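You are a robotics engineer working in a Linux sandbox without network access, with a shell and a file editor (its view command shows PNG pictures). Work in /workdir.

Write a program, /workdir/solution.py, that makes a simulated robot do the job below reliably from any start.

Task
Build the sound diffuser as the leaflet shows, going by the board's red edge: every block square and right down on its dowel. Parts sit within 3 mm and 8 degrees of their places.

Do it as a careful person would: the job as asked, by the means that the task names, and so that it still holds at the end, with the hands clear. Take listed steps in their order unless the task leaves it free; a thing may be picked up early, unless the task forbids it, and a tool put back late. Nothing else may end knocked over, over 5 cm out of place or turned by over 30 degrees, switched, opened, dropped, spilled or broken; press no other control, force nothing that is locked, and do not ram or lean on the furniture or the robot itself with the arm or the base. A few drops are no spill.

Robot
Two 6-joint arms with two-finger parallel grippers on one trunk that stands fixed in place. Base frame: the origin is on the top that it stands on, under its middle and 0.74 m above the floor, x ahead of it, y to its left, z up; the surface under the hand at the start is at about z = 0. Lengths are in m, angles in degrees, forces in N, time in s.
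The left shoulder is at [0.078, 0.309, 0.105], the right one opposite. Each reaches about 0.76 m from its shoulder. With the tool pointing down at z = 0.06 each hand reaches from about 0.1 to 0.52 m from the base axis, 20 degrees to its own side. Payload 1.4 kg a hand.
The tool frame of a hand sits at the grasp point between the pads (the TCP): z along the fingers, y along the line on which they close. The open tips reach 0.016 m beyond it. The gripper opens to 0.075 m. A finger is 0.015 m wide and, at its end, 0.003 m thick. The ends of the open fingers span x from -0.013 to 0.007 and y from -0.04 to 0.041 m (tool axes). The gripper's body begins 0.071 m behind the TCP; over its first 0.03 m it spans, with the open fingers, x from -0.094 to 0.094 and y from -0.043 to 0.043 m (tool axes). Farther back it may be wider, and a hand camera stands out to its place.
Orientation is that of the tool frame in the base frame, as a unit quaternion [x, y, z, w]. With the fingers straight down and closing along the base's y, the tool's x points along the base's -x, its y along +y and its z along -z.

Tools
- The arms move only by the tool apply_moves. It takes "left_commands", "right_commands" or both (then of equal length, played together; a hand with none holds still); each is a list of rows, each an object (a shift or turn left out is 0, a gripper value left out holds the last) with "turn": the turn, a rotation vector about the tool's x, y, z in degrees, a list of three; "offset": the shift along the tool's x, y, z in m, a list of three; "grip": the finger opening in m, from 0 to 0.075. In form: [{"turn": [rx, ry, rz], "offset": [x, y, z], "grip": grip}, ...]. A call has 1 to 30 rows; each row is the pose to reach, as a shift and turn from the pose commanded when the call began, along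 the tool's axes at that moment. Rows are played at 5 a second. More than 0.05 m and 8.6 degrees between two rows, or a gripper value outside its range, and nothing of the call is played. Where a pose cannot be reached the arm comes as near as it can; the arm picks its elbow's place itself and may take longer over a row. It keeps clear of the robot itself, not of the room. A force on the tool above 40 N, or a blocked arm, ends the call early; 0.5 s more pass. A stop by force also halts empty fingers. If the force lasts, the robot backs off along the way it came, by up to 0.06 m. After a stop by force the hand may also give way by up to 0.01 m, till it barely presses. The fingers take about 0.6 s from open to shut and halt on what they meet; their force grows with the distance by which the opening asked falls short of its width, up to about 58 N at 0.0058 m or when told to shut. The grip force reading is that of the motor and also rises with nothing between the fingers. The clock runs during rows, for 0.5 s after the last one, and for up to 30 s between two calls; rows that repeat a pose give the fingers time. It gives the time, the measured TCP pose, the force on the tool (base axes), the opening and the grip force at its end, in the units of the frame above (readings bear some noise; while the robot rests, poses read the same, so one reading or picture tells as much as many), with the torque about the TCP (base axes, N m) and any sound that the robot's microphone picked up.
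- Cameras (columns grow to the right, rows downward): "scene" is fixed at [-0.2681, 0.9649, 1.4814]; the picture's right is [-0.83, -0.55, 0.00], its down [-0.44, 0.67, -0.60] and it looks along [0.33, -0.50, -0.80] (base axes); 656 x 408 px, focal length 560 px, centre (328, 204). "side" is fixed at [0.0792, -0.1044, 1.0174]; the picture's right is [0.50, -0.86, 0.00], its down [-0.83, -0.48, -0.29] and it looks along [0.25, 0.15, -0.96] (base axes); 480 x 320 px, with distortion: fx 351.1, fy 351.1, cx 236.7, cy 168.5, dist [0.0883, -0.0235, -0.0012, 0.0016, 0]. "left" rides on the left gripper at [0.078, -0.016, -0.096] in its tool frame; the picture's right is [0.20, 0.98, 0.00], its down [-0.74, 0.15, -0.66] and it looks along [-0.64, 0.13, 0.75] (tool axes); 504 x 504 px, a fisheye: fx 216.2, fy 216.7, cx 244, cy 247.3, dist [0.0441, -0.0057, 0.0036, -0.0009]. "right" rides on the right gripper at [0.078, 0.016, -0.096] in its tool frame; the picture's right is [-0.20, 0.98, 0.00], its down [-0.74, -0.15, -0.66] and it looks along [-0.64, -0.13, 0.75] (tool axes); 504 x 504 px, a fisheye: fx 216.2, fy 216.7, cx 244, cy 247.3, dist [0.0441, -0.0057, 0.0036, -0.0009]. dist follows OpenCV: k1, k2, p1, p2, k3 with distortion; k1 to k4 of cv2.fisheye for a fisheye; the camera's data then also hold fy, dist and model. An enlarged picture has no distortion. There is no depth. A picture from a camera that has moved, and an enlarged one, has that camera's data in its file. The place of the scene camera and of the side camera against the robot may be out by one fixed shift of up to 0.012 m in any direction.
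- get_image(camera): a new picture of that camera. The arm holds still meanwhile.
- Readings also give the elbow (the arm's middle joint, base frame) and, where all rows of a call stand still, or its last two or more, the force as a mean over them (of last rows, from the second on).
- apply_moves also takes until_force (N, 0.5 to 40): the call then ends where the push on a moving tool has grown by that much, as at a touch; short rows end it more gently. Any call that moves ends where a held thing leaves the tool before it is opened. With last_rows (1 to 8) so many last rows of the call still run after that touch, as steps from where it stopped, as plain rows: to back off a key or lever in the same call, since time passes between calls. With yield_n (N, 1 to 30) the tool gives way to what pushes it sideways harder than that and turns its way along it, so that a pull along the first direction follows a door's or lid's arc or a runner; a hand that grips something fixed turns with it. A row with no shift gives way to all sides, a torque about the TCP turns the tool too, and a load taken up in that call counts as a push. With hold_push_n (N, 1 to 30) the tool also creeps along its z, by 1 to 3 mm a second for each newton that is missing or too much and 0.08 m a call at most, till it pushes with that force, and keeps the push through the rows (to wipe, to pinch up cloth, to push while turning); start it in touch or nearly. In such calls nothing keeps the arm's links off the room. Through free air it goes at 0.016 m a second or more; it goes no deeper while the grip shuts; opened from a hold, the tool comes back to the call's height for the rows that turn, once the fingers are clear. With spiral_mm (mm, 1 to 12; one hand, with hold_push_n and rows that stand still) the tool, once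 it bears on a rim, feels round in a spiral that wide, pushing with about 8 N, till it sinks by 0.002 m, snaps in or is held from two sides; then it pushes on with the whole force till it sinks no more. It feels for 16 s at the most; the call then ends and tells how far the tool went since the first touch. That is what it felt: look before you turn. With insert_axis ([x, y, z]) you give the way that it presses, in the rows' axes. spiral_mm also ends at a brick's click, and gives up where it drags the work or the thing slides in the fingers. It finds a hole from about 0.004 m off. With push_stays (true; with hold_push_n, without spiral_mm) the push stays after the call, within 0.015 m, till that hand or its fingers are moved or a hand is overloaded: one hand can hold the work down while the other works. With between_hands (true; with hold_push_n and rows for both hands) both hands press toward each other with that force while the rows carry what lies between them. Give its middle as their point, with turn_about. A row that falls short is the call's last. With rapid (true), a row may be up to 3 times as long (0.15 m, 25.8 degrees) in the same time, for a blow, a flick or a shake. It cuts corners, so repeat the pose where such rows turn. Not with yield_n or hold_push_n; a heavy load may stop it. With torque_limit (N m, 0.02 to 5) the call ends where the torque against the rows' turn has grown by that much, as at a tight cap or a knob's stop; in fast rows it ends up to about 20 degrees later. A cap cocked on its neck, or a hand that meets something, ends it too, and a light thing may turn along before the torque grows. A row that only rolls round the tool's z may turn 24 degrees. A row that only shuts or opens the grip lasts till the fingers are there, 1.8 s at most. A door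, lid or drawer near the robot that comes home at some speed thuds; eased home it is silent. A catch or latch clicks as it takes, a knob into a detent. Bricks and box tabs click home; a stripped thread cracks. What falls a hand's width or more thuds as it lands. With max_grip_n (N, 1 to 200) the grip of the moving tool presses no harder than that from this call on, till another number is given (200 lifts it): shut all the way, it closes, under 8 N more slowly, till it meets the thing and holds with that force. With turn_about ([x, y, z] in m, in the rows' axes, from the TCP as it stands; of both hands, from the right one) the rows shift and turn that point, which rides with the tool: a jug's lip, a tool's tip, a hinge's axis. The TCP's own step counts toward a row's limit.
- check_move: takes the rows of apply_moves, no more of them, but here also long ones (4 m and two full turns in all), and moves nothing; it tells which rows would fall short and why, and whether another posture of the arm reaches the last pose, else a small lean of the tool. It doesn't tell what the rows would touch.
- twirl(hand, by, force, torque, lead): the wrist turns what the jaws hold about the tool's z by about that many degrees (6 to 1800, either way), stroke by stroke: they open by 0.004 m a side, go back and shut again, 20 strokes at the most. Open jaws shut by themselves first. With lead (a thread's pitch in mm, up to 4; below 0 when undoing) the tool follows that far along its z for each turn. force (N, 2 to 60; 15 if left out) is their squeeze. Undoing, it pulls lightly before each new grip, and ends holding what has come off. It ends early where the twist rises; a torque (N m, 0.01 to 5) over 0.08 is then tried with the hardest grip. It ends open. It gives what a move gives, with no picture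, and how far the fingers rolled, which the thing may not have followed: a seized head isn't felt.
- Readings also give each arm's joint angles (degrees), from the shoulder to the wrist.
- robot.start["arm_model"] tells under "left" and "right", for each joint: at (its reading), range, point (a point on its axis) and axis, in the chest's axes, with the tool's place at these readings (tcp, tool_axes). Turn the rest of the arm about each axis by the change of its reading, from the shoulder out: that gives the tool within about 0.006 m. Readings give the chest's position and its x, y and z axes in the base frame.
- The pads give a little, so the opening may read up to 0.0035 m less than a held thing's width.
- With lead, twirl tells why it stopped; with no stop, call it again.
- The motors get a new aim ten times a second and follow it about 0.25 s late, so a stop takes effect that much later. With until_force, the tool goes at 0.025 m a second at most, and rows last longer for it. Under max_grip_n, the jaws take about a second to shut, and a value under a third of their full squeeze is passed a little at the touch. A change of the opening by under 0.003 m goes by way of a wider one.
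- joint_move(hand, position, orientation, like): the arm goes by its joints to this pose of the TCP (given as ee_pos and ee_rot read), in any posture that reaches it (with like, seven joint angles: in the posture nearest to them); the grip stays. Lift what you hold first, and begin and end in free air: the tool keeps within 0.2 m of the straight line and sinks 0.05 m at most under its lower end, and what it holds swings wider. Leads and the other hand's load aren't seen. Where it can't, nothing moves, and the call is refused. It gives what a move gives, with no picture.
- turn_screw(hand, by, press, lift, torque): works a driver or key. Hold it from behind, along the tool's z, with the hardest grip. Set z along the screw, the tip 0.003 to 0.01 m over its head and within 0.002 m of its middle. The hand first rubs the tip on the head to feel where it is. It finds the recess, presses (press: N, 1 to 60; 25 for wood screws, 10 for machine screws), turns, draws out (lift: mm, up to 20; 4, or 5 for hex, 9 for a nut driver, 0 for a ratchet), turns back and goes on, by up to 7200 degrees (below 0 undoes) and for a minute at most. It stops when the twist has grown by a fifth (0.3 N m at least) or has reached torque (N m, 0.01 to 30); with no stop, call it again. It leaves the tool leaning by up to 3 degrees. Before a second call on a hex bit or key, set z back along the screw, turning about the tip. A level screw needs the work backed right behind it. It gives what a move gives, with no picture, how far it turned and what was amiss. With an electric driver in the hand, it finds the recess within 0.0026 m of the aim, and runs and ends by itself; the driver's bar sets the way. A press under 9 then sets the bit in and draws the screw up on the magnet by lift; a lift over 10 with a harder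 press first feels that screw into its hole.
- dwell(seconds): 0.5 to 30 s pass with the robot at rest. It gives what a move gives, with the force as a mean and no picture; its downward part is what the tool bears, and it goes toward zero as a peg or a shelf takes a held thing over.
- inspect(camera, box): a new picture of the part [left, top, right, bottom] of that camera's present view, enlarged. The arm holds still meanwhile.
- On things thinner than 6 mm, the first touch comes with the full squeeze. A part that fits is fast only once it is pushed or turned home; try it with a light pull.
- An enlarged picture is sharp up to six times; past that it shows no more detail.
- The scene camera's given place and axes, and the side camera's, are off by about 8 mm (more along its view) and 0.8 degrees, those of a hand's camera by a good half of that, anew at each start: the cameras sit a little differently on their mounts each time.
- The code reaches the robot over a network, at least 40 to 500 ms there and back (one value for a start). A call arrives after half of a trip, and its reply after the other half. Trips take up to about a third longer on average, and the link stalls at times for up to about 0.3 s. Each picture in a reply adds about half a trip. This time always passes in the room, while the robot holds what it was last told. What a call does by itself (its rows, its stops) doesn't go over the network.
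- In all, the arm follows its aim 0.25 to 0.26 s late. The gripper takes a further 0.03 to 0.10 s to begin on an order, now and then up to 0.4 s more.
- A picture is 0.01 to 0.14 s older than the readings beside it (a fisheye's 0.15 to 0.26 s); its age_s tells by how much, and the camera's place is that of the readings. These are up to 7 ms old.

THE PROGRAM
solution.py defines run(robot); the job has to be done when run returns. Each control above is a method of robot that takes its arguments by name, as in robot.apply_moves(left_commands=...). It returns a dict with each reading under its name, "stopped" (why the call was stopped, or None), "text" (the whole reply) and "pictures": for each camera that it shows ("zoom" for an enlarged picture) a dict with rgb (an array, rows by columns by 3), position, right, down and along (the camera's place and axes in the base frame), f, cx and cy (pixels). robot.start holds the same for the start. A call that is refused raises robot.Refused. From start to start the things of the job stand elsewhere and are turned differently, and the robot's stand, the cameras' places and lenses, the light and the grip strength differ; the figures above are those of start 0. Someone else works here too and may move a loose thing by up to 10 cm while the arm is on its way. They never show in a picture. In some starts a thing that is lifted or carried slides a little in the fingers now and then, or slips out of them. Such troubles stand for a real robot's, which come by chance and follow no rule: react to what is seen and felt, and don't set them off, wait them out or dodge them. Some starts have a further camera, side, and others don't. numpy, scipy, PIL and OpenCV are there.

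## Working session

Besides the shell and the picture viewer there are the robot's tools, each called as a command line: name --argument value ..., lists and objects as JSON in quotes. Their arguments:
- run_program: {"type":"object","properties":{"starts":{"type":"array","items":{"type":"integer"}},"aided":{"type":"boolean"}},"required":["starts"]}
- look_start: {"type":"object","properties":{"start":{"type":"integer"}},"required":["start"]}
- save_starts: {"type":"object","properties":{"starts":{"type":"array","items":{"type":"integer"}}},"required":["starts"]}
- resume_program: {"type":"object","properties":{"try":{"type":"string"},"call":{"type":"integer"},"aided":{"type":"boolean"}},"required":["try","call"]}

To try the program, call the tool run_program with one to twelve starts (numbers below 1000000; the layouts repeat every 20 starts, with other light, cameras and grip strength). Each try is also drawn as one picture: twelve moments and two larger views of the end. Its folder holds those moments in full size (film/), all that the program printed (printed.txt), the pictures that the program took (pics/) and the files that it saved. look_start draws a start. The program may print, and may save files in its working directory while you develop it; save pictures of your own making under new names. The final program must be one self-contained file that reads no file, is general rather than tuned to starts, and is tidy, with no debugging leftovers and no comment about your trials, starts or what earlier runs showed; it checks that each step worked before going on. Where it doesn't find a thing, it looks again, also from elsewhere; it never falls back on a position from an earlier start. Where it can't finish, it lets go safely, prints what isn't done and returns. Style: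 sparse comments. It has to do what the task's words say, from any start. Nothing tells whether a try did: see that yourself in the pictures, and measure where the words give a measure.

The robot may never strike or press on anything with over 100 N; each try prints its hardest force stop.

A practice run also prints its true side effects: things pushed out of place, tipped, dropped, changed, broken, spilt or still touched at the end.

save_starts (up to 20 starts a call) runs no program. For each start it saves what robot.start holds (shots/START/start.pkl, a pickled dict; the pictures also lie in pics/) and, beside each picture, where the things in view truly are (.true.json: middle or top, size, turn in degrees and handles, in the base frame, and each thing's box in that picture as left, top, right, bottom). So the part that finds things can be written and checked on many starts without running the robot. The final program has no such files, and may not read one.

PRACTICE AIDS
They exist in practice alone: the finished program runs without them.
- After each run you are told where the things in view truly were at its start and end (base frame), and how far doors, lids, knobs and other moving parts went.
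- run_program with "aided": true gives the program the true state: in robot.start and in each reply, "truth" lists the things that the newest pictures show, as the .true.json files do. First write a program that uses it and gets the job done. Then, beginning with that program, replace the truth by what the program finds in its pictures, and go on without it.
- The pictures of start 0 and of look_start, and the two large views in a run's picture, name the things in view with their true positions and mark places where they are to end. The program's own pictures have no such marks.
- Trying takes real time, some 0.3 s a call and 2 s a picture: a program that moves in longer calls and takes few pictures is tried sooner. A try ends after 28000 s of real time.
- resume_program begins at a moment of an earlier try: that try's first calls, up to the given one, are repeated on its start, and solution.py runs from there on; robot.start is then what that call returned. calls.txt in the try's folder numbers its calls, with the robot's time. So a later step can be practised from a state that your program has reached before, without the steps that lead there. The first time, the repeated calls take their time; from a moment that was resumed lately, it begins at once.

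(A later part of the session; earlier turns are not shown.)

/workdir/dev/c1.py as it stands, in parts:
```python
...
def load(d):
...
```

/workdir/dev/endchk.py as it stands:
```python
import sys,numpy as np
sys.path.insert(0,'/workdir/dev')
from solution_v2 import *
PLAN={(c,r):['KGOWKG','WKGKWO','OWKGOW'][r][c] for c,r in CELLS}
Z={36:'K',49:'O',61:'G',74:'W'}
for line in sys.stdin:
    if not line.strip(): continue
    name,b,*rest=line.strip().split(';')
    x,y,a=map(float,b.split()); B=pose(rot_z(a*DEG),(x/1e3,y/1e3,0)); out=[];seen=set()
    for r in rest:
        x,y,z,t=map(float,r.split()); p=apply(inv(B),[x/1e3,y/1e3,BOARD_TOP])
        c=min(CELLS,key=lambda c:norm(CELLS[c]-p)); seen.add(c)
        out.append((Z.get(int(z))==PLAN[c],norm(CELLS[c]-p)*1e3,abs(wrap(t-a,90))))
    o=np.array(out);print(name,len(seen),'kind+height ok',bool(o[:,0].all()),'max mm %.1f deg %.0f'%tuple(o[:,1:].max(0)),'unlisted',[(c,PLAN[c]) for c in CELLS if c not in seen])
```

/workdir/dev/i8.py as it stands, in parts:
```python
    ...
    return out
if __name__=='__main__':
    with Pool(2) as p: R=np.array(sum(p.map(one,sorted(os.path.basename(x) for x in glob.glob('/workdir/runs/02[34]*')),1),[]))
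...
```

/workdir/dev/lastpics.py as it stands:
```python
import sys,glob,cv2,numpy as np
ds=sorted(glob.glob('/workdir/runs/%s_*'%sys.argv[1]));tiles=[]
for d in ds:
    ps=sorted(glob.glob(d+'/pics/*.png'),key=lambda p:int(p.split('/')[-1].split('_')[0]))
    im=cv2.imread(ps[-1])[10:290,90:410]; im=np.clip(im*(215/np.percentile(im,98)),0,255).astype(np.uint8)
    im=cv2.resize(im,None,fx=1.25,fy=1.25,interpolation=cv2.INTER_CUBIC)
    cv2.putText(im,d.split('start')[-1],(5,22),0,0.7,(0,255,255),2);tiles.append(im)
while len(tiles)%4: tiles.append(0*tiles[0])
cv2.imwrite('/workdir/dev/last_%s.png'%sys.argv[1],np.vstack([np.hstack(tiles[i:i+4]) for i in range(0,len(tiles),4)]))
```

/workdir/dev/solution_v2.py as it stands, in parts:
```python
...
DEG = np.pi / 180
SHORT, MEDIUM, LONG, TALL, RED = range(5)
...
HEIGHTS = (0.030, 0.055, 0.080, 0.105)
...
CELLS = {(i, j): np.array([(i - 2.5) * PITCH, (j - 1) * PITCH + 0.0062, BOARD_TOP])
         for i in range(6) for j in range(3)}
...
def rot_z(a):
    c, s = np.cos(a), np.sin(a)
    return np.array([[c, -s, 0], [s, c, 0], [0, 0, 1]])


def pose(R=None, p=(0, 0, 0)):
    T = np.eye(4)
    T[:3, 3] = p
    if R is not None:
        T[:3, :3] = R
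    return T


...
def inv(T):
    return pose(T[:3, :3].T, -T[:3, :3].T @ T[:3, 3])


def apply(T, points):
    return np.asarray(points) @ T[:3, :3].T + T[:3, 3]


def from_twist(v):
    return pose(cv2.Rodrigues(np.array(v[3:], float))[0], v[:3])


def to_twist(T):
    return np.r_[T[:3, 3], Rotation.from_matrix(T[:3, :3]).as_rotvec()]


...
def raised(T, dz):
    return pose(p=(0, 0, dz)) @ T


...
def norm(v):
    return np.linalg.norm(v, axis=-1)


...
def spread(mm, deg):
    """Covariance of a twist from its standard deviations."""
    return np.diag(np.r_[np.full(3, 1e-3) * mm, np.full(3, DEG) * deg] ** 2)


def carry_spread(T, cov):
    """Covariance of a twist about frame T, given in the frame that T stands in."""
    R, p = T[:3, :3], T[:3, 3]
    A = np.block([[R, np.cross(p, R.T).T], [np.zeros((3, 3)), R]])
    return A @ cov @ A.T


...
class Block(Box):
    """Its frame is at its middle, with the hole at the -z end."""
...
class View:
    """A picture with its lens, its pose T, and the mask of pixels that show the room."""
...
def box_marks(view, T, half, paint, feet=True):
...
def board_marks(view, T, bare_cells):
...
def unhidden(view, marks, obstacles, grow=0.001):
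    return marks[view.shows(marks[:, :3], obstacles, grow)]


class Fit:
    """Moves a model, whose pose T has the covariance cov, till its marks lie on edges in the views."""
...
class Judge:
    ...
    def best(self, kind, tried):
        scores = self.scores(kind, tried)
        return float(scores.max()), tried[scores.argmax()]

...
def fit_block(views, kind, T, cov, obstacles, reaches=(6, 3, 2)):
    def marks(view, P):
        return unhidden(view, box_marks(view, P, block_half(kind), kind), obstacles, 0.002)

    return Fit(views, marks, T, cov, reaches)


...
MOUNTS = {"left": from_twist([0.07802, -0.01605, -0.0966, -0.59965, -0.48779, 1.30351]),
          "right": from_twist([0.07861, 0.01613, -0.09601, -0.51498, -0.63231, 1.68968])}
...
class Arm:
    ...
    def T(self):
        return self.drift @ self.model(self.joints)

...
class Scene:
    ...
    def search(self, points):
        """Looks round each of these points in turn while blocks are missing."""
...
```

View /workdir/dev/last_026.png

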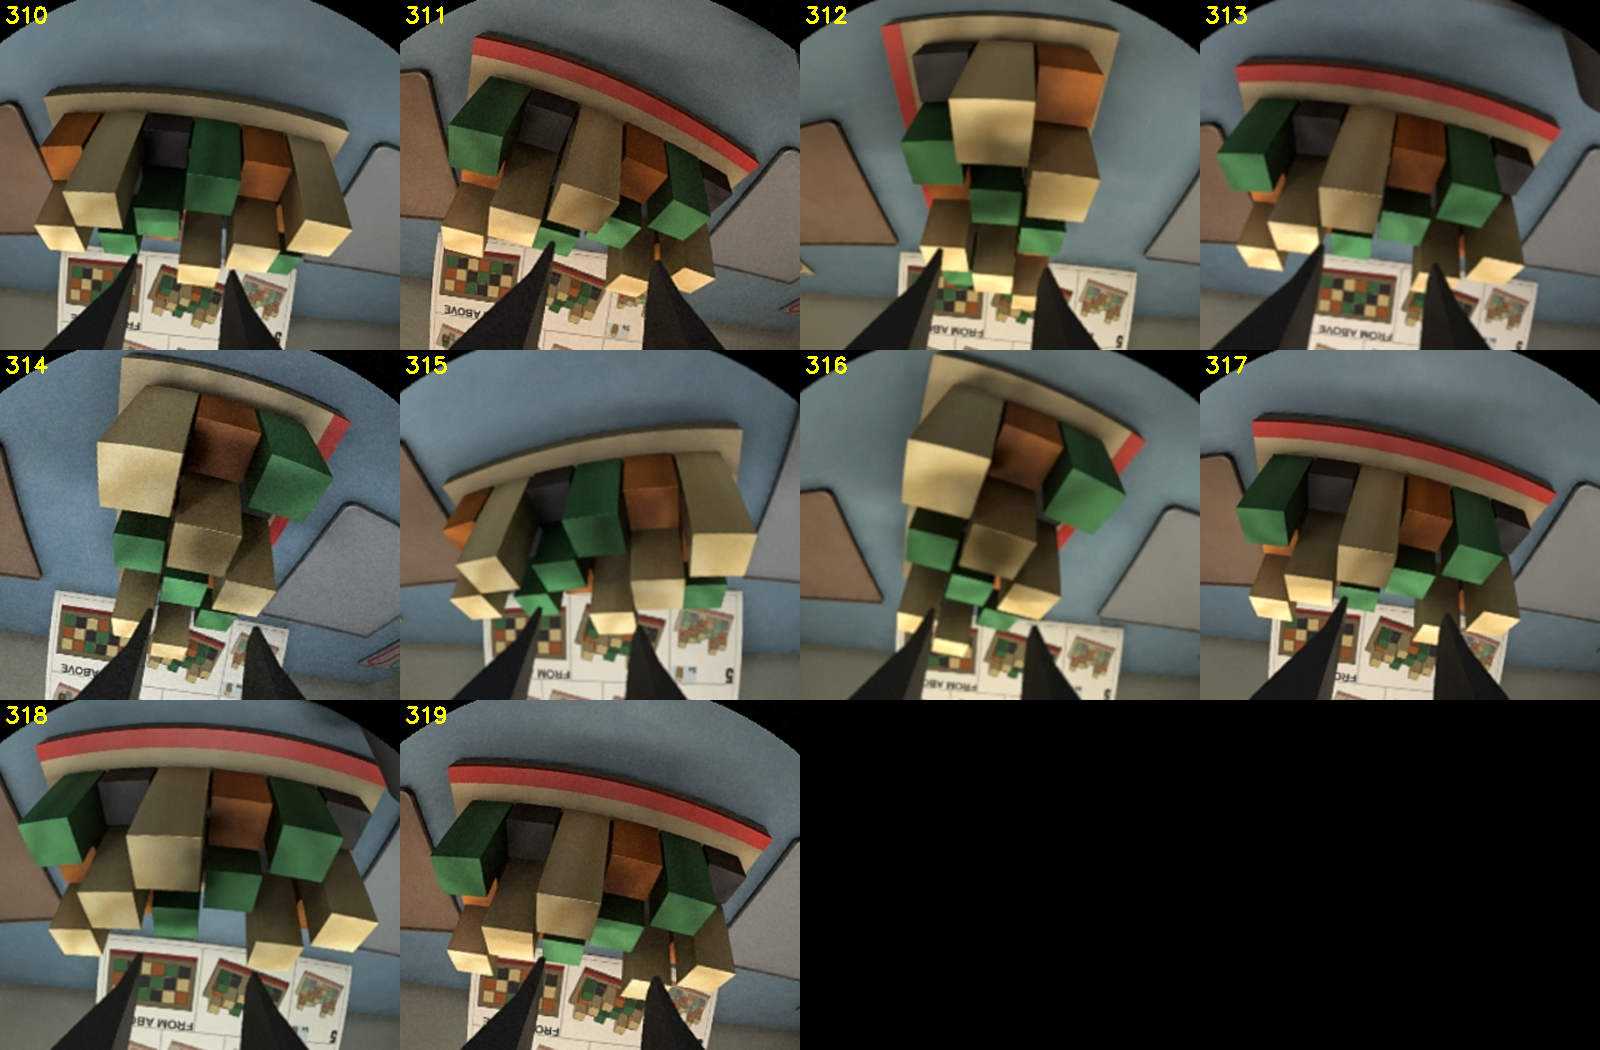

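run_program --starts '[300,301,302,303,304,305,306,307,308,309]'

```text
start 300: the program ran to its end; ended at 634 s after 368 calls; force stops 0; side effects: none; picture: runs/027_start300/film.png
truly, at the start (base frame, m): diffuser board middle [0.317, 0.164, 0.018], turned -93.0 degrees; short diffuser block middle [0.299, 0.539, 0.019], turned 174.0 degrees; short diffuser block middle [0.292, -0.077, 0.019], turned -92.0 degrees; short diffuser block middle [0.284, 0.445, 0.019], turned -94.0 degrees; short diffuser block middle [0.294, -0.153, 0.019], turned -93.0 degrees; short diffuser block middle [0.288, 0.372, 0.019], turned -87.0 degrees; medium diffuser block middle [0.292, -0.226, 0.032], turned -91.0 degrees; medium diffuser block middle [0.357, 0.517, 0.032], turned -90.0 degrees; medium diffuser block middle [0.358, -0.084, 0.032], turned -166.0 degrees; medium diffuser block middle [0.36, 0.444, 0.032], turned -92.0 degrees; long diffuser block middle [0.368, -0.154, 0.044], turned -95.0 degrees; long diffuser block middle [0.357, 0.371, 0.044], turned -90.0 degrees; long diffuser block middle [0.378, -0.248, 0.044], turned 80.0 degrees; long diffuser block middle [0.431, 0.517, 0.044], turned -93.0 degrees; tall diffuser block middle [0.44, -0.081, 0.057], turned -88.0 degrees; tall diffuser block middle [0.431, 0.446, 0.057], turned -88.0 degrees
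truly, at the end (base frame, m): diffuser board middle [0.317, 0.164, 0.018], turned -93.0 degrees; short diffuser block middle [0.322, 0.143, 0.036], turned 177.0 degrees; short diffuser block middle [0.287, 0.268, 0.036], turned -93.0 degrees; short diffuser block middle [0.365, 0.183, 0.036], turned -93.0 degrees; short diffuser block middle [0.279, 0.105, 0.036], turned -2.0 degrees; short diffuser block middle [0.325, 0.225, 0.036], turned -93.0 degrees; medium diffuser block middle [0.318, 0.062, 0.049], turned -3.0 degrees; medium diffuser block middle [0.361, 0.101, 0.049], turned -93.0 degrees; medium diffuser block middle [0.369, 0.265, 0.049], turned -92.0 degrees; medium diffuser block middle [0.283, 0.186, 0.049], turned -92.0 degrees; long diffuser block middle [0.363, 0.142, 0.061], turned -3.0 degrees; long diffuser block middle [0.324, 0.184, 0.061], turned -93.0 degrees; long diffuser block middle [0.277, 0.063, 0.061], turned 87.0 degrees; long diffuser block middle [0.285, 0.228, 0.061], turned -92.0 degrees; tall diffuser block middle [0.32, 0.103, 0.074], turned -3.0 degrees; tall diffuser block middle [0.367, 0.223, 0.074], turned -93.0 degrees

start 301: the program ran to its end; ended at 614 s after 374 calls; force stops 0; side effects: none; picture: runs/027_start301/film.png
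truly, at the start (base frame, m): diffuser board middle [0.291, 0.2, 0.018], turned -80.0 degrees; short diffuser block middle [0.237, 0.567, 0.019], turned -90.0 degrees; short diffuser block middle [0.219, -0.029, 0.019], turned -92.0 degrees; short diffuser block middle [0.234, 0.495, 0.019], turned -94.0 degrees; short diffuser block middle [0.221, -0.105, 0.019], turned -93.0 degrees; short diffuser block middle [0.238, 0.422, 0.019], turned -87.0 degrees; medium diffuser block middle [0.219, -0.178, 0.032], turned -91.0 degrees; medium diffuser block middle [0.307, 0.567, 0.032], turned -90.0 degrees; medium diffuser block middle [0.296, -0.031, 0.032], turned -94.0 degrees; medium diffuser block middle [0.31, 0.494, 0.032], turned -92.0 degrees; long diffuser block middle [0.295, -0.106, 0.044], turned -95.0 degrees; long diffuser block middle [0.307, 0.421, 0.044], turned -90.0 degrees; long diffuser block middle [0.291, -0.177, 0.044], turned -92.0 degrees; long diffuser block middle [0.381, 0.567, 0.044], turned -93.0 degrees; tall diffuser block middle [0.367, -0.033, 0.057], turned -88.0 degrees; tall diffuser block middle [0.381, 0.496, 0.057], turned -88.0 degrees
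truly, at the end (base frame, m): diffuser board middle [0.291, 0.2, 0.018], turned -80.0 degrees; short diffuser block middle [0.238, 0.295, 0.036], turned 100.0 degrees; short diffuser block middle [0.286, 0.262, 0.036], turned 10.0 degrees; short diffuser block middle [0.3, 0.181, 0.036], turned -169.0 degrees; short diffuser block middle [0.267, 0.133, 0.036], turned 11.0 degrees; short diffuser block middle [0.333, 0.228, 0.036], turned -79.0 degrees; medium diffuser block middle [0.315, 0.101, 0.049], turned 10.0 degrees; medium diffuser block middle [0.348, 0.148, 0.049], turned -170.0 degrees; medium diffuser block middle [0.319, 0.31, 0.049], turned -80.0 degrees; medium diffuser block middle [0.253, 0.214, 0.049], turned -79.0 degrees; long diffuser block middle [0.293, 0.222, 0.061], turned -80.0 degrees; long diffuser block middle [0.34, 0.188, 0.061], turned -80.0 degrees; long diffuser block middle [0.275, 0.093, 0.061], turned -80.0 degrees; long diffuser block middle [0.246, 0.255, 0.061], turned -80.0 degrees; tall diffuser block middle [0.26, 0.174, 0.074], turned -80.0 degrees; tall diffuser block middle [0.308, 0.141, 0.074], turned -80.0 degrees

start 302: the program ran to its end; ended at 651 s after 391 calls; force stops 0; side effects: none; picture: runs/027_start302/film.png
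truly, at the start (base frame, m): diffuser board middle [0.265, 0.16, 0.018], turned -83.0 degrees; short diffuser block middle [0.237, 0.567, 0.019], turned -90.0 degrees; short diffuser block middle [0.235, -0.075, 0.019], turned -90.0 degrees; short diffuser block middle [0.234, 0.495, 0.019], turned -94.0 degrees; short diffuser block middle [0.239, -0.151, 0.019], turned -91.0 degrees; short diffuser block middle [0.238, 0.422, 0.019], turned -87.0 degrees; medium diffuser block middle [0.239, -0.224, 0.032], turned -89.0 degrees; medium diffuser block middle [0.307, 0.567, 0.032], turned -90.0 degrees; medium diffuser block middle [0.311, -0.074, 0.032], turned -93.0 degrees; medium diffuser block middle [0.31, 0.494, 0.032], turned -92.0 degrees; long diffuser block middle [0.313, -0.149, 0.044], turned -93.0 degrees; long diffuser block middle [0.307, 0.421, 0.044], turned -90.0 degrees; long diffuser block middle [0.311, -0.221, 0.044], turned -90.0 degrees; long diffuser block middle [0.381, 0.567, 0.044], turned -93.0 degrees; tall diffuser block middle [0.383, -0.075, 0.057], turned -87.0 degrees; tall diffuser block middle [0.381, 0.496, 0.057], turned -88.0 degrees
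truly, at the end (base frame, m): diffuser board middle [0.265, 0.16, 0.018], turned -83.0 degrees; short diffuser block middle [0.218, 0.258, 0.036], turned 98.0 degrees; short diffuser block middle [0.263, 0.222, 0.036], turned 7.0 degrees; short diffuser block middle [0.273, 0.141, 0.036], turned -172.0 degrees; short diffuser block middle [0.237, 0.095, 0.036], turned 7.0 degrees; short diffuser block middle [0.309, 0.186, 0.036], turned -84.0 degrees; medium diffuser block middle [0.282, 0.059, 0.049], turned 7.0 degrees; medium diffuser block middle [0.228, 0.176, 0.049], turned 7.0 degrees; medium diffuser block middle [0.299, 0.267, 0.049], turned -83.0 degrees; long diffuser block middle [0.314, 0.145, 0.061], turned 7.0 degrees; long diffuser block middle [0.268, 0.181, 0.061], turned -83.0 degrees; long diffuser block middle [0.242, 0.055, 0.061], turned -84.0 degrees; long diffuser block middle [0.223, 0.217, 0.061], turned -83.0 degrees; tall diffuser block middle [0.259, 0.263, 0.074], turned -83.0 degrees; tall diffuser block middle [0.278, 0.099, 0.074], turned -172.0 degrees; tall diffuser block middle [0.232, 0.136, 0.074], turned 7.0 degrees

start 303: the program ran to its end; ended at 663 s after 393 calls; force stops 0; side effects: none; picture: runs/027_start303/film.png
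truly, at the start (base frame, m): diffuser board middle [0.359, 0.133, 0.018], turned 82.0 degrees; short diffuser block middle [0.287, 0.517, 0.019], turned -90.0 degrees; short diffuser block middle [0.283, -0.119, 0.019], turned -88.0 degrees; short diffuser block middle [0.284, 0.445, 0.019], turned -94.0 degrees; short diffuser block middle [0.289, -0.194, 0.019], turned -89.0 degrees; short diffuser block middle [0.288, 0.372, 0.019], turned -87.0 degrees; medium diffuser block middle [0.291, -0.267, 0.032], turned -87.0 degrees; medium diffuser block middle [0.357, 0.517, 0.032], turned -90.0 degrees; medium diffuser block middle [0.36, -0.115, 0.032], turned -91.0 degrees; medium diffuser block middle [0.36, 0.444, 0.032], turned -92.0 degrees; long diffuser block middle [0.354, -0.181, 0.044], turned 148.0 degrees; long diffuser block middle [0.357, 0.371, 0.044], turned -90.0 degrees; long diffuser block middle [0.364, -0.262, 0.044], turned -89.0 degrees; long diffuser block middle [0.431, 0.517, 0.044], turned -93.0 degrees; tall diffuser block middle [0.431, -0.114, 0.057], turned -85.0 degrees; tall diffuser block middle [0.431, 0.446, 0.057], turned -88.0 degrees
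truly, at the end (base frame, m): diffuser board middle [0.359, 0.133, 0.018], turned 82.0 degrees; short diffuser block middle [0.38, 0.027, 0.036], turned -98.0 degrees; short diffuser block middle [0.402, 0.189, 0.036], turned -8.0 degrees; short diffuser block middle [0.345, 0.073, 0.036], turned -97.0 degrees; short diffuser block middle [0.31, 0.119, 0.036], turned -7.0 degrees; short diffuser block middle [0.356, 0.154, 0.036], turned -98.0 degrees; medium diffuser block middle [0.299, 0.038, 0.049], turned -8.0 degrees; medium diffuser block middle [0.321, 0.2, 0.049], turned -98.0 degrees; medium diffuser block middle [0.391, 0.108, 0.049], turned 83.0 degrees; medium diffuser block middle [0.367, 0.235, 0.049], turned -98.0 degrees; long diffuser block middle [0.385, 0.067, 0.061], turned 172.0 degrees; long diffuser block middle [0.408, 0.23, 0.061], turned -98.0 degrees; long diffuser block middle [0.316, 0.16, 0.061], turned -8.0 degrees; long diffuser block middle [0.35, 0.114, 0.061], turned -98.0 degrees; tall diffuser block middle [0.362, 0.195, 0.074], turned 82.0 degrees; tall diffuser block middle [0.397, 0.149, 0.074], turned -98.0 degrees

start 304: the program ran to its end; ended at 726 s after 368 calls; force stops 0; side effects: none; picture: runs/027_start304/film.png
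truly, at the start (base frame, m): diffuser board middle [0.236, 0.143, 0.018], turned -87.0 degrees; short diffuser block middle [0.191, 0.53, 0.019], turned -10.0 degrees; short diffuser block middle [0.184, -0.071, 0.019], turned -91.0 degrees; short diffuser block middle [0.184, 0.445, 0.019], turned -94.0 degrees; short diffuser block middle [0.187, -0.147, 0.019], turned -92.0 degrees; short diffuser block middle [0.188, 0.372, 0.019], turned -87.0 degrees; medium diffuser block middle [0.186, -0.219, 0.032], turned -90.0 degrees; medium diffuser block middle [0.257, 0.517, 0.032], turned -90.0 degrees; medium diffuser block middle [0.261, -0.071, 0.032], turned -93.0 degrees; medium diffuser block middle [0.26, 0.444, 0.032], turned -92.0 degrees; long diffuser block middle [0.26, -0.147, 0.044], turned -94.0 degrees; long diffuser block middle [0.257, 0.371, 0.044], turned -90.0 degrees; long diffuser block middle [0.257, -0.209, 0.044], turned 38.0 degrees; long diffuser block middle [0.331, 0.517, 0.044], turned -93.0 degrees; tall diffuser block middle [0.332, -0.073, 0.057], turned -88.0 degrees; tall diffuser block middle [0.331, 0.446, 0.057], turned -88.0 degrees
truly, at the end (base frame, m): diffuser board middle [0.236, 0.143, 0.018], turned -87.0 degrees; short diffuser block middle [0.243, 0.123, 0.036], turned -177.0 degrees; short diffuser block middle [0.239, 0.204, 0.036], turned 2.0 degrees; short diffuser block middle [0.282, 0.165, 0.036], turned -177.0 degrees; short diffuser block middle [0.204, 0.08, 0.036], turned 3.0 degrees; short diffuser block middle [0.196, 0.244, 0.036], turned 92.0 degrees; medium diffuser block middle [0.2, 0.162, 0.049], turned 2.0 degrees; medium diffuser block middle [0.285, 0.084, 0.049], turned -178.0 degrees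; medium diffuser block middle [0.246, 0.041, 0.049], turned 3.0 degrees; medium diffuser block middle [0.278, 0.247, 0.049], turned -88.0 degrees; long diffuser block middle [0.206, 0.039, 0.061], turned -88.0 degrees; long diffuser block middle [0.241, 0.164, 0.061], turned -87.0 degrees; long diffuser block middle [0.284, 0.125, 0.061], turned 92.0 degrees; long diffuser block middle [0.198, 0.203, 0.061], turned -88.0 degrees; tall diffuser block middle [0.281, 0.206, 0.074], turned 2.0 degrees; tall diffuser block middle [0.245, 0.082, 0.074], turned -178.0 degrees

start 305: the program ran to its end; ended at 702 s after 399 calls; force stops 0; side effects: none; picture: runs/027_start305/film.png
truly, at the start (base frame, m): diffuser board middle [0.333, 0.176, 0.018], turned -74.0 degrees; short diffuser block middle [0.285, 0.567, 0.019], turned -90.0 degrees; short diffuser block middle [0.288, -0.053, 0.019], turned -1.0 degrees; short diffuser block middle [0.282, 0.495, 0.019], turned -93.0 degrees; short diffuser block middle [0.288, -0.14, 0.019], turned -89.0 degrees; short diffuser block middle [0.286, 0.422, 0.019], turned -87.0 degrees; medium diffuser block middle [0.291, -0.212, 0.032], turned -87.0 degrees; medium diffuser block middle [0.355, 0.568, 0.032], turned -89.0 degrees; medium diffuser block middle [0.358, -0.06, 0.032], turned -90.0 degrees; medium diffuser block middle [0.359, 0.495, 0.032], turned -92.0 degrees; long diffuser block middle [0.362, -0.135, 0.044], turned -91.0 degrees; long diffuser block middle [0.356, 0.422, 0.044], turned -90.0 degrees; long diffuser block middle [0.363, -0.206, 0.044], turned -88.0 degrees; long diffuser block middle [0.429, 0.567, 0.044], turned -93.0 degrees; tall diffuser block middle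 [0.429, -0.057, 0.057], turned -84.0 degrees; tall diffuser block middle [0.429, 0.497, 0.057], turned -87.0 degrees
truly, at the end (base frame, m): diffuser board middle [0.333, 0.176, 0.018], turned -74.0 degrees; short diffuser block middle [0.344, 0.158, 0.036], turned -164.0 degrees; short diffuser block middle [0.271, 0.265, 0.036], turned 105.0 degrees; short diffuser block middle [0.372, 0.209, 0.036], turned -74.0 degrees; short diffuser block middle [0.315, 0.108, 0.036], turned -75.0 degrees; short diffuser block middle [0.322, 0.237, 0.036], turned -74.0 degrees; medium diffuser block middle [0.366, 0.079, 0.049], turned -74.0 degrees; medium diffuser block middle [0.395, 0.13, 0.049], turned -75.0 degrees; medium diffuser block middle [0.35, 0.288, 0.049], turned -74.0 degrees; medium diffuser block middle [0.294, 0.187, 0.049], turned -74.0 degrees; long diffuser block middle [0.333, 0.198, 0.061], turned 16.0 degrees; long diffuser block middle [0.383, 0.169, 0.061], turned -165.0 degrees; long diffuser block middle [0.327, 0.068, 0.061], turned -74.0 degrees; long diffuser block middle [0.283, 0.226, 0.061], turned -75.0 degrees; tall diffuser block middle [0.355, 0.118, 0.074], turned -75.0 degrees; tall diffuser block middle [0.305, 0.147, 0.074], turned -164.0 degrees

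start 306: the program ran to its end; ended at 608 s after 398 calls; force stops 0; side effects: none; picture: runs/027_start306/film.png
truly, at the start (base frame, m): diffuser board middle [0.308, 0.157, 0.018], turned -100.0 degrees; short diffuser block middle [0.287, 0.517, 0.019], turned -90.0 degrees; short diffuser block middle [0.284, -0.071, 0.019], turned -91.0 degrees; short diffuser block middle [0.284, 0.445, 0.019], turned -94.0 degrees; short diffuser block middle [0.287, -0.147, 0.019], turned -92.0 degrees; short diffuser block middle [0.288, 0.372, 0.019], turned -87.0 degrees; medium diffuser block middle [0.284, -0.232, 0.032], turned -123.0 degrees; medium diffuser block middle [0.357, 0.517, 0.032], turned -90.0 degrees; medium diffuser block middle [0.361, -0.071, 0.032], turned -93.0 degrees; medium diffuser block middle [0.36, 0.444, 0.032], turned -92.0 degrees; long diffuser block middle [0.36, -0.147, 0.044], turned -94.0 degrees; long diffuser block middle [0.357, 0.371, 0.044], turned -90.0 degrees; long diffuser block middle [0.358, -0.218, 0.044], turned -91.0 degrees; long diffuser block middle [0.431, 0.517, 0.044], turned -93.0 degrees; tall diffuser block middle [0.432, -0.073, 0.057], turned -88.0 degrees; tall diffuser block middle [0.431, 0.446, 0.057], turned -88.0 degrees
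truly, at the end (base frame, m): diffuser board middle [0.308, 0.157, 0.018], turned -100.0 degrees; short diffuser block middle [0.311, 0.136, 0.036], turned 170.0 degrees; short diffuser block middle [0.291, 0.264, 0.036], turned -10.0 degrees; short diffuser block middle [0.358, 0.169, 0.036], turned -100.0 degrees; short diffuser block middle [0.263, 0.102, 0.036], turned -9.0 degrees; short diffuser block middle [0.325, 0.217, 0.036], turned -100.0 degrees; medium diffuser block middle [0.297, 0.055, 0.049], turned -100.0 degrees; medium diffuser block middle [0.344, 0.088, 0.049], turned -100.0 degrees; medium diffuser block middle [0.372, 0.25, 0.049], turned -101.0 degrees; medium diffuser block middle [0.278, 0.184, 0.049], turned -99.0 degrees; long diffuser block middle [0.256, 0.063, 0.061], turned -9.0 degrees; long diffuser block middle [0.318, 0.177, 0.061], turned -100.0 degrees; long diffuser block middle [0.351, 0.129, 0.061], turned -10.0 degrees; long diffuser block middle [0.284, 0.224, 0.061], turned -100.0 degrees; tall diffuser block middle [0.332, 0.257, 0.074], turned -10.0 degrees; tall diffuser block middle [0.304, 0.096, 0.074], turned -100.0 degrees

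start 307: the program ran to its end; ended at 638 s after 363 calls; force stops 0; side effects: none; picture: runs/027_start307/film.png
truly, at the start (base frame, m): diffuser board middle [0.283, 0.202, 0.018], turned -96.0 degrees; short diffuser block middle [0.237, 0.567, 0.019], turned -90.0 degrees; short diffuser block middle [0.245, -0.046, 0.019], turned -91.0 degrees; short diffuser block middle [0.234, 0.495, 0.019], turned -94.0 degrees; short diffuser block middle [0.247, -0.122, 0.019], turned -93.0 degrees; short diffuser block middle [0.238, 0.422, 0.019], turned -87.0 degrees; medium diffuser block middle [0.259, -0.201, 0.032], turned 110.0 degrees; medium diffuser block middle [0.305, 0.585, 0.032], turned 176.0 degrees; medium diffuser block middle [0.321, -0.047, 0.032], turned -94.0 degrees; medium diffuser block middle [0.31, 0.494, 0.032], turned -92.0 degrees; long diffuser block middle [0.321, -0.122, 0.044], turned -94.0 degrees; long diffuser block middle [0.327, 0.413, 0.044], turned -172.0 degrees; long diffuser block middle [0.323, -0.208, 0.044], turned -130.0 degrees; long diffuser block middle [0.381, 0.567, 0.044], turned -93.0 degrees; tall diffuser block middle [0.393, -0.049, 0.057], turned -88.0 degrees; tall diffuser block middle [0.381, 0.496, 0.057], turned -88.0 degrees
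truly, at the end (base frame, m): diffuser board middle [0.283, 0.202, 0.018], turned -96.0 degrees; short diffuser block middle [0.259, 0.308, 0.036], turned 174.0 degrees; short diffuser block middle [0.295, 0.263, 0.036], turned -6.0 degrees; short diffuser block middle [0.286, 0.181, 0.036], turned 174.0 degrees; short diffuser block middle [0.241, 0.145, 0.036], turned -6.0 degrees; short diffuser block middle [0.332, 0.218, 0.036], turned -96.0 degrees; medium diffuser block middle [0.278, 0.1, 0.049], turned 174.0 degrees; medium diffuser block middle [0.323, 0.136, 0.049], turned 84.0 degrees; medium diffuser block middle [0.34, 0.299, 0.049], turned -96.0 degrees; medium diffuser block middle [0.25, 0.227, 0.049], turned -96.0 degrees; long diffuser block middle [0.291, 0.222, 0.061], turned -96.0 degrees; long diffuser block middle [0.237, 0.104, 0.061], turned 174.0 degrees; long diffuser block middle [0.327, 0.177, 0.061], turned -96.0 degrees; long diffuser block middle [0.254, 0.268, 0.061], turned -96.0 degrees; tall diffuser block middle [0.336, 0.258, 0.074], turned -6.0 degrees; tall diffuser block middle [0.282, 0.141, 0.074], turned -96.0 degrees

start 308: the program ran to its end; ended at 625 s after 383 calls; force stops 0; side effects: none; picture: runs/027_start308/film.png
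truly, at the start (base frame, m): diffuser board middle [0.27, 0.303, 0.018], turned -88.0 degrees; short diffuser block middle [0.237, 0.667, 0.019], turned -90.0 degrees; short diffuser block middle [0.235, 0.082, 0.019], turned -96.0 degrees; short diffuser block middle [0.234, 0.595, 0.019], turned -94.0 degrees; short diffuser block middle [0.232, 0.006, 0.019], turned -97.0 degrees; short diffuser block middle [0.238, 0.522, 0.019], turned -87.0 degrees; medium diffuser block middle [0.225, -0.066, 0.032], turned -95.0 degrees; medium diffuser block middle [0.321, 0.677, 0.032], turned -88.0 degrees; medium diffuser block middle [0.311, 0.076, 0.032], turned -98.0 degrees; medium diffuser block middle [0.31, 0.594, 0.032], turned -92.0 degrees; long diffuser block middle [0.305, 0.0, 0.044], turned -98.0 degrees; long diffuser block middle [0.307, 0.521, 0.044], turned -90.0 degrees; long diffuser block middle [0.297, -0.07, 0.044], turned -96.0 degrees; long diffuser block middle [0.381, 0.667, 0.044], turned -93.0 degrees; tall diffuser block middle [0.382, 0.068, 0.057], turned -92.0 degrees; tall diffuser block middle [0.381, 0.596, 0.057], turned -88.0 degrees
truly, at the end (base frame, m): diffuser board middle [0.27, 0.303, 0.018], turned -88.0 degrees; short diffuser block middle [0.231, 0.405, 0.036], turned -178.0 degrees; short diffuser block middle [0.276, 0.283, 0.036], turned 3.0 degrees; short diffuser block middle [0.237, 0.24, 0.036], turned -178.0 degrees; short diffuser block middle [0.316, 0.326, 0.036], turned -88.0 degrees; short diffuser block middle [0.273, 0.365, 0.036], turned -87.0 degrees; medium diffuser block middle [0.319, 0.244, 0.049], turned 3.0 degrees; medium diffuser block middle [0.234, 0.322, 0.049], turned 3.0 degrees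; medium diffuser block middle [0.313, 0.407, 0.049], turned -88.0 degrees; medium diffuser block middle [0.28, 0.201, 0.049], turned -88.0 degrees; long diffuser block middle [0.275, 0.324, 0.061], turned -88.0 degrees; long diffuser block middle [0.318, 0.285, 0.061], turned -87.0 degrees; long diffuser block middle [0.239, 0.199, 0.061], turned -88.0 degrees; long diffuser block middle [0.232, 0.363, 0.061], turned -87.0 degrees; tall diffuser block middle [0.321, 0.203, 0.074], turned -88.0 degrees; tall diffuser block middle [0.278, 0.242, 0.074], turned -88.0 degrees

start 309: the program ran to its end; ended at 641 s after 376 calls; force stops 0; side effects: none; picture: runs/027_start309/film.png
truly, at the start (base frame, m): diffuser board middle [0.27, 0.056, 0.018], turned -76.0 degrees; short diffuser block middle [0.237, 0.467, 0.019], turned -90.0 degrees; short diffuser block middle [0.23, -0.166, 0.019], turned -91.0 degrees; short diffuser block middle [0.234, 0.395, 0.019], turned -94.0 degrees; short diffuser block middle [0.232, -0.242, 0.019], turned -92.0 degrees; short diffuser block middle [0.238, 0.322, 0.019], turned -87.0 degrees; medium diffuser block middle [0.23, -0.314, 0.032], turned -90.0 degrees; medium diffuser block middle [0.307, 0.467, 0.032], turned -90.0 degrees; medium diffuser block middle [0.306, -0.167, 0.032], turned -94.0 degrees; medium diffuser block middle [0.31, 0.394, 0.032], turned -92.0 degrees; long diffuser block middle [0.306, -0.242, 0.044], turned -94.0 degrees; long diffuser block middle [0.307, 0.321, 0.044], turned -90.0 degrees; long diffuser block middle [0.303, -0.313, 0.044], turned -92.0 degrees; long diffuser block middle [0.381, 0.467, 0.044], turned -93.0 degrees; tall diffuser block middle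 [0.377, -0.169, 0.057], turned -88.0 degrees; tall diffuser block middle [0.381, 0.396, 0.057], turned -88.0 degrees
truly, at the end (base frame, m): diffuser board middle [0.27, 0.056, 0.018], turned -76.0 degrees; short diffuser block middle [0.26, 0.118, 0.036], turned -165.0 degrees; short diffuser block middle [0.251, -0.012, 0.036], turned -76.0 degrees; short diffuser block middle [0.281, 0.038, 0.036], turned -166.0 degrees; short diffuser block middle [0.211, 0.147, 0.036], turned 14.0 degrees; short diffuser block middle [0.311, 0.088, 0.036], turned -166.0 degrees; medium diffuser block middle [0.301, -0.041, 0.049], turned 14.0 degrees; medium diffuser block middle [0.291, 0.167, 0.049], turned -75.0 degrees; medium diffuser block middle [0.33, 0.008, 0.049], turned -76.0 degrees; medium diffuser block middle [0.231, 0.068, 0.049], turned -165.0 degrees; long diffuser block middle [0.221, 0.108, 0.061], turned 14.0 degrees; long diffuser block middle [0.32, 0.048, 0.061], turned -166.0 degrees; long diffuser block middle [0.261, -0.051, 0.061], turned -76.0 degrees; long diffuser block middle [0.271, 0.077, 0.061], turned -166.0 degrees; tall diffuser block middle [0.241, 0.028, 0.074], turned -75.0 degrees; tall diffuser block middle [0.251, 0.157, 0.074], turned -166.0 degrees
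```

```bash
cd /workdir && python3 dev/endchk.py <<'E'
300;317 164 -93;322 143 36 177;287 268 36 -93;365 183 36 -93;279 105 36 -2;325 225 36 -93;318 62 49 -3;361 101 49 -93;369 265 49 -92;283 186 49 -92;363 142 61 -3;324 184 61 -93;277 63 61 87;285 228 61 -92;320 103 74 -3;367 223 74 -93
301;291 200 -80;238 295 36 100;286 262 36 10;300 181 36 -169;267 133 36 11;333 228 36 -79;315 101 49 10;348 148 49 -170;319 310 49 -80;253 214 49 -79;293 222 61 -80;340 188 61 -80;275 93 61 -80;246 255 61 -80;260 174 74 -80;308 141 74 -80
302;265 160 -83;218 258 36 98;263 222 36 7;273 141 36 -172;237 95 36 7;309 186 36 -84;282 59 49 7;228 176 49 7;299 267 49 -83;314 145 61 7;268 181 61 -83;242 55 61 -84;223 217 61 -83;259 263 74 -83;278 99 74 -172;232 136 74 7
303;359 133 82;380 27 36 -98;402 189 36 -8;345 73 36 -97;310 119 36 -7;356 154 36 -98;299 38 49 -8;321 200 49 -98;391 108 49 83;367 235 49 -98;385 67 61 172;408 230 61 -98;316 160 61 -8;350 114 61 -98;362 195 74 82;397 149 74 -98
304;236 143 -87;243 123 36 -177;239 204 36 2;282 165 36 -177;204 80 36 3;196 244 36 92;200 162 49 2;285 84 49 -178;246 41 49 3;278 247 49 -88;206 39 61 -88;241 164 61 -87;284 125 61 92;198 203 61 -88;281 206 74 2;245 82 74 -178
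305;333 176 -74;344 158 36 -164;271 265 36 105;372 209 36 -74;315 108 36 -75;322 237 36 -74;366 79 49 -74;395 130 49 -75;350 288 49 -74;294 187 49 -74;333 198 61 16;383 169 61 -165;327 68 61 -74;283 226 61 -75;355 118 74 -75;305 147 74 -164
306;308 157 -100;311 136 36 170;291 264 36 -10;358 169 36 -100;263 102 36 -9;325 217 36 -100;297 55 49 -100;344 88 49 -100;372 250 49 -101;278 184 49 -99;256 63 61 -9;318 177 61 -100;351 129 61 -10;284 224 61 -100;332 257 74 -10;304 96 74 -100
307;283 202 -96;259 308 36 174;295 263 36 -6;286 181 36 174;241 145 36 -6;332 218 36 -96;278 100 49 174;323 136 49 84;340 299 49 -96;250 227 49 -96;291 222 61 -96;237 104 61 174;327 177 61 -96;254 268 61 -96;336 258 74 -6;282 141 74 -96
308;270 303 -88;231 405 36 -178;276 283 36 3;237 240 36 -178;316 326 36 -88;273 365 36 -87;319 244 49 3;234 322 49 3;313 407 49 -88;280 201 49 -88;275 324 61 -88;318 285 61 -87;239 199 61 -88;232 363 61 -87;321 203 74 -88;278 242 74 -88
309;270 56 -76;260 118 36 -165;251 -12 36 -76;281 38 36 -166;211 147 36 14;311 88 36 -166;301 -41 49 14;291 167 49 -75;330 8 49 -76;231 68 49 -165;221 108 61 14;320 48 61 -166;261 -51 61 -76;271 77 61 -166;241 28 74 -75;251 157 74 -166
E
cat runs/027_*/printed.txt | wc -c; python3 dev/lastpics.py 027; cat runs/027_start300/pics/$(ls runs/027_start300/pics | grep json | tail -1)
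cat > dev/tallchk.py <<'E'
import sys,glob,json
sys.path.insert(0,'/workdir/dev')
from solution_v2 import *
PLAN={(c,r):'KOGW'.index(['KGOWKG','WKGKWO','OWKGOW'][r][c]) for c,r in CELLS}
BO={0:(317,164,-93),1:(291,200,-80),2:(265,160,-83),3:(359,133,82),4:(236,143,-87),5:(333,176,-74),6:(308,157,-100),7:(283,202,-96),8:(270,303,-88),9:(270,56,-76),10:(309,140,87),11:(270,199,-102),12:(308,101,-3),13:(243,178,-98),14:(305,189,180),15:(274,94,96),16:(285,146,163),17:(320,150,-98),18:(210,196,-90),19:(324,147,-94)}
for d in [x for a in sys.argv[1:] for x in sorted(glob.glob('/workdir/runs/%s_*'%a))]:
    x,y,a=BO[int(d.split('start')[-1])%20];B=pose(rot_z(a*DEG),(x/1e3,y/1e3,0))
    ps=sorted(glob.glob(d+'/pics/*.png'),key=lambda p:int(p.split('/')[-1].split('_')[0]))[-2:]
    def blocks(T): return {c:Block(k,T@pose(p=CELLS[c]+[0,0,HEIGHTS[k]/2])) for c,k in PLAN.items()}
    def marks(v,T):
        bs=list(blocks(T).values())
        return np.vstack([unhidden(v,board_marks(v,T,[]),bs)]+[unhidden(v,box_marks(v,b.T,b.half,b.kind,False),[o for o in bs if o is not b]) for b in bs if b.kind!=TALL])
    vs=[];sup=[]
    for p in ps:
        j=json.load(open(p[:-3]+'json'));j['rgb']=cv2.imread(p)[...,::-1];v=View(j)
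        rng=np.random.default_rng(0);best=None
        for i in range(25):
            T0=v.T@from_twist(rng.normal(0,1,6)*np.r_[[.006]*3,[2.5*DEG]*3]*(i>0))@inv(v.T)@B
            f=Fit([v],marks,T0,carry_spread(inv(T0)@v.T,spread(10,4)),(20,12,6,3,2))
            if not best or f.support>best.support: best=f
            if best.support>.88: break
        v.T=B@inv(best.T)@v.T;vs.append(v);sup.append(best.support)
    bs=blocks(B);o=[]
    for c,b in bs.items():
        if b.kind==TALL:
            f=max((fit_block(vs,TALL,raised(b.T,dz),spread((2,2,4),(1,1,6)),[q for q in bs.values() if q is not b],(8,4,2)) for dz in (0,.007,.014)),key=lambda f:f.support)
            t=to_twist(inv(b.T)@f.T);o.append((norm(t[:3])*1e3,norm(t[3:])/DEG,-f.support))
    m=np.max(o,0);print(d[-3:],'view',np.round(sup,2),'tall: max %.1f mm %.1f deg, least support %.2f'%(m[0],m[1],-m[2]))
E
python3 dev/tallchk.py 026 027
```

```text
300 15 kind+height ok True max mm 1.4 deg 1 unlisted [((0, 1), 'W'), ((3, 0), 'W'), ((5, 2), 'W')]
301 15 kind+height ok True max mm 1.1 deg 1 unlisted [((0, 1), 'W'), ((1, 2), 'W'), ((5, 2), 'W')]
302 15 kind+height ok True max mm 1.6 deg 1 unlisted [((1, 2), 'W'), ((4, 2), 'O'), ((5, 2), 'W')]
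303 15 kind+height ok True max mm 1.0 deg 1 unlisted [((0, 1), 'W'), ((1, 2), 'W'), ((5, 2), 'W')]
304 15 kind+height ok True max mm 1.6 deg 1 unlisted [((0, 1), 'W'), ((3, 0), 'W'), ((5, 2), 'W')]
305 15 kind+height ok True max mm 1.7 deg 1 unlisted [((0, 1), 'W'), ((1, 2), 'W'), ((5, 2), 'W')]
306 15 kind+height ok True max mm 1.0 deg 1 unlisted [((1, 2), 'W'), ((3, 0), 'W'), ((5, 2), 'W')]
307 15 kind+height ok True max mm 1.5 deg 0 unlisted [((0, 1), 'W'), ((3, 0), 'W'), ((5, 2), 'W')]
308 15 kind+height ok True max mm 1.1 deg 1 unlisted [((0, 1), 'W'), ((1, 2), 'W'), ((3, 0), 'W')]
309 15 kind+height ok True max mm 1.4 deg 1 unlisted [((1, 2), 'W'), ((4, 1), 'W'), ((5, 2), 'W')]
0
{"position": [0.139, 0.1611, 0.2425], "right": [-0.0931, 0.9943, -0.0525], "down": [0.3732, 0.0837, 0.924], "along": [0.923, 0.0664, -0.3789], "f": 216.2, "cx": 244.0, "cy": 247.3, "fy": 216.7, "dist": [0.0441, -0.0057, 0.0036, -0.0009], "model": "fisheye", "age_s": 0.16}310 view [0.91 0.93] tall: max 0.8 mm 1.3 deg, least support 0.82
311 view [0.94 0.95] tall: max 0.9 mm 0.6 deg, least support 0.84
312 view [0.92 0.96] tall: max 0.7 mm 0.8 deg, least support 0.89
313 view [0.92 0.97] tall: max 1.0 mm 0.9 deg, least support 0.79
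314 view [0.94 0.96] tall: max 1.0 mm 0.8 deg, least support 0.83
315 view [0.88 0.9 ] tall: max 0.7 mm 1.0 deg, least support 0.86
316 view [0.93 0.91] tall: max 0.7 mm 1.2 deg, least support 0.83
317 view [0.96 0.97] tall: max 0.7 mm 0.9 deg, least support 0.77
318 view [0.93 0.95] tall: max 0.9 mm 1.0 deg, least support 0.95
319 view [0.94 0.96] tall: max 0.8 mm 0.8 deg, least support 0.79
300 view [0.94 0.97] tall: max 1.0 mm 1.1 deg, least support 0.87
301 view [0.89 0.94] tall: max 0.9 mm 1.3 deg, least support 0.88
302 view [0.91 0.92] tall: max 1.1 mm 1.0 deg, least support 0.87
303 view [0.9 0.9] tall: max 0.8 mm 0.8 deg, least support 0.92
304 view [0.94 0.96] tall: max 0.9 mm 1.1 deg, least support 0.84
305 view [0.92 0.94] tall: max 0.7 mm 0.5 deg, least support 0.83
306 view [0.97 0.98] tall: max 0.9 mm 0.7 deg, least support 0.89
307 view [0.94 0.95] tall: max 1.3 mm 1.2 deg, least support 0.83
308 view [0.95 0.91] tall: max 1.1 mm 0.9 deg, least support 0.88
309 view [0.97 0.94] tall: max 0.9 mm 0.8 deg, least support 0.75
```

View /workdir/dev/last_027.png

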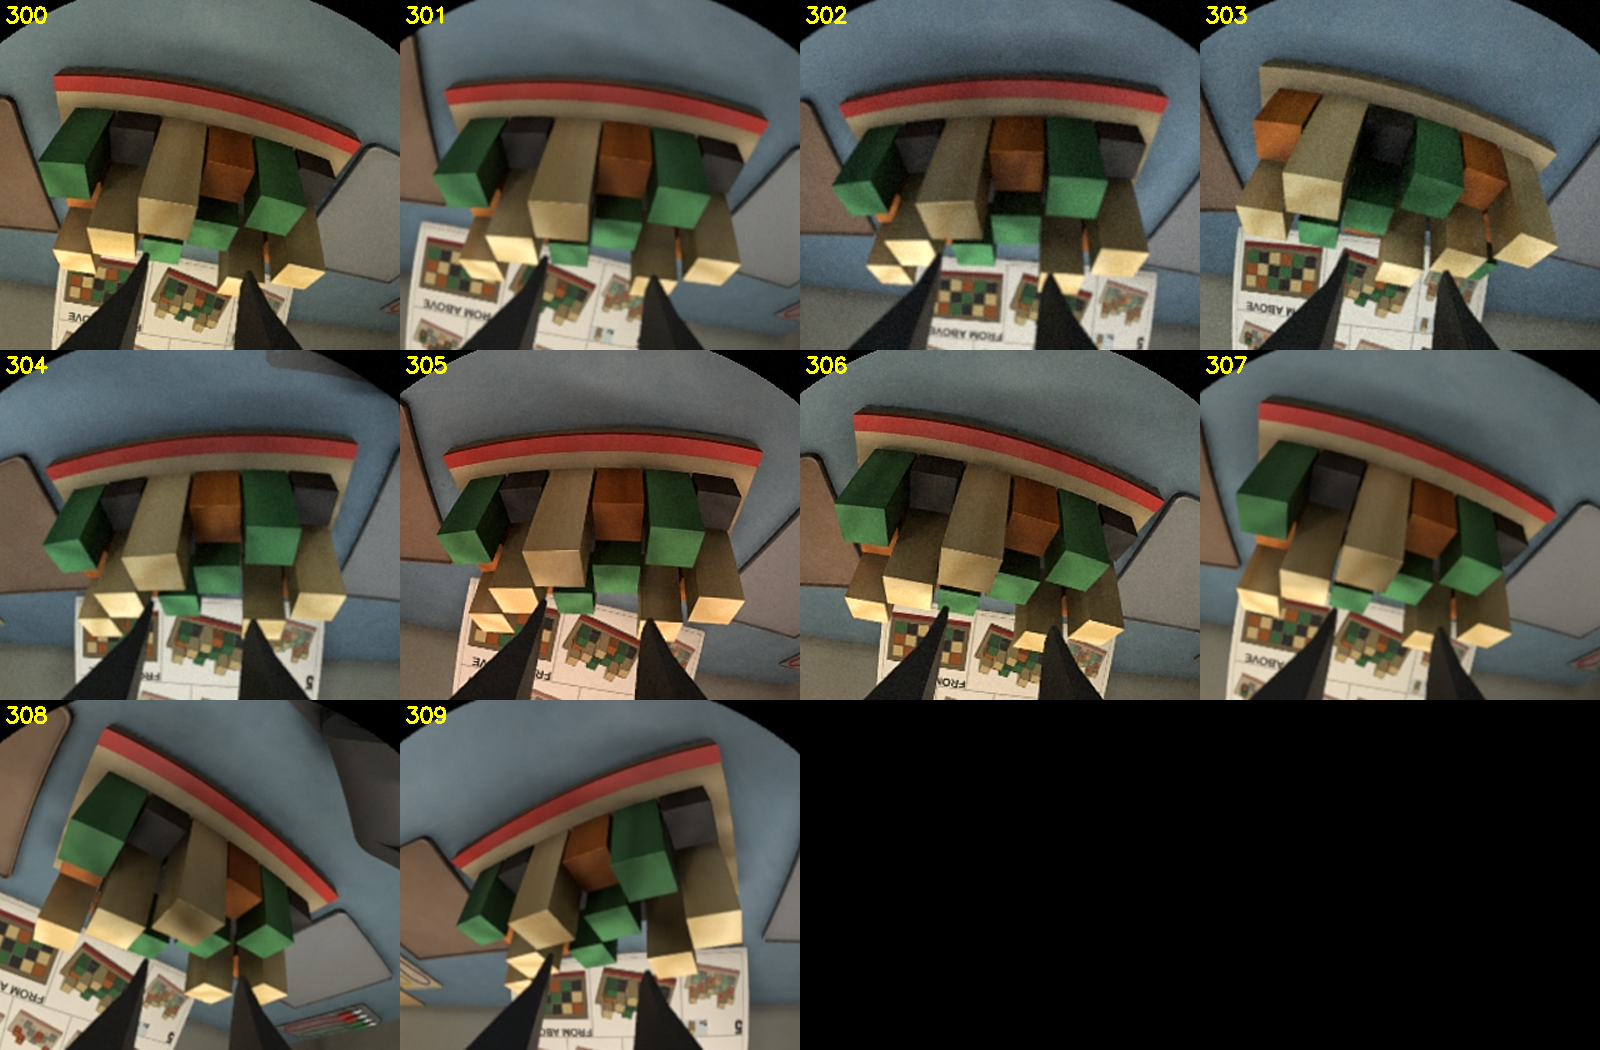

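```bash
cd /workdir && cat > dev/seq.py <<'E'
import sys,glob,json,re
sys.path.insert(0,'/workdir/dev')
from solution_v2 import *
exec([l for l in open('/workdir/dev/tallchk.py') if l.startswith('BO=')][0])
def seq(d):
    x,y,a=BO[int(d.split('start')[-1])%20];B=pose(rot_z(a*DEG),(x/1e3,y/1e3,0))
    ps=sorted([p for p in glob.glob(d+'/pics/*.json') if re.search('_(left|right)',p) and '/000_' not in p],key=lambda p:int(p.split('/')[-1].split('_')[0]))
    o=[]
    for p in ps:
        j=json.load(open(p));h='left' if 'left' in p else 'right'
        T=pose(np.c_[j['right'],j['down'],j['along']],j['position'])@inv(MOUNTS[h]);q=apply(inv(B),T[:3,3])
        c=min(CELLS,key=lambda c:norm((CELLS[c]-q)[:2]))
        o.append((p,T[:3,3],c if norm((CELLS[c]-q)[:2])<.04 else None))
    return o
if __name__=='__main__':
  for d in [x for a in sys.argv[1:] for x in sorted(glob.glob('/workdir/runs/%s_*'%a))]:
    o=seq(d);i=next(i for i,r in enumerate(o) if r[1][2]<.12);s=''
    for k in range(i,len(o)):
        p,t,c=o[k];same=norm((t-o[k-1][1])[:2])<.025
        s+=('b' if same else ' B') if c else (' p' if t[2]<.17 else ' v')
    print(d[-3:],s.replace(' p Bbb','.'))
E
python3 dev/seq.py 026 027
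```

```text
310 .................. B B
311 ...............bb... B B
312 ..............bb.... B B
313  p v v v..........bb........ B B
314 ... p v v v......bb..bb..... p p.bb p p. B B
315 .... p p........... p v v v p p p v v v p p...b B
316 .................bb. B B
317 ..... p v v v..bb....bbbbbb....... B B
318 ................. p p. Bb
319 .................. B B
300 ...............bb... B B
301 ...............bb.bb.. B B
302 ............ p v v v...bb... B B
303 ........ p p......... p p. B B
304 .... p p.............bb. B B
305 ...........bb..... p p. p p. B B
306 ........bb.......bb.bb.. B B
307 ...........bb....... B B
308 ............ p p...bb... B B
309 .... p p..............bb B B
```

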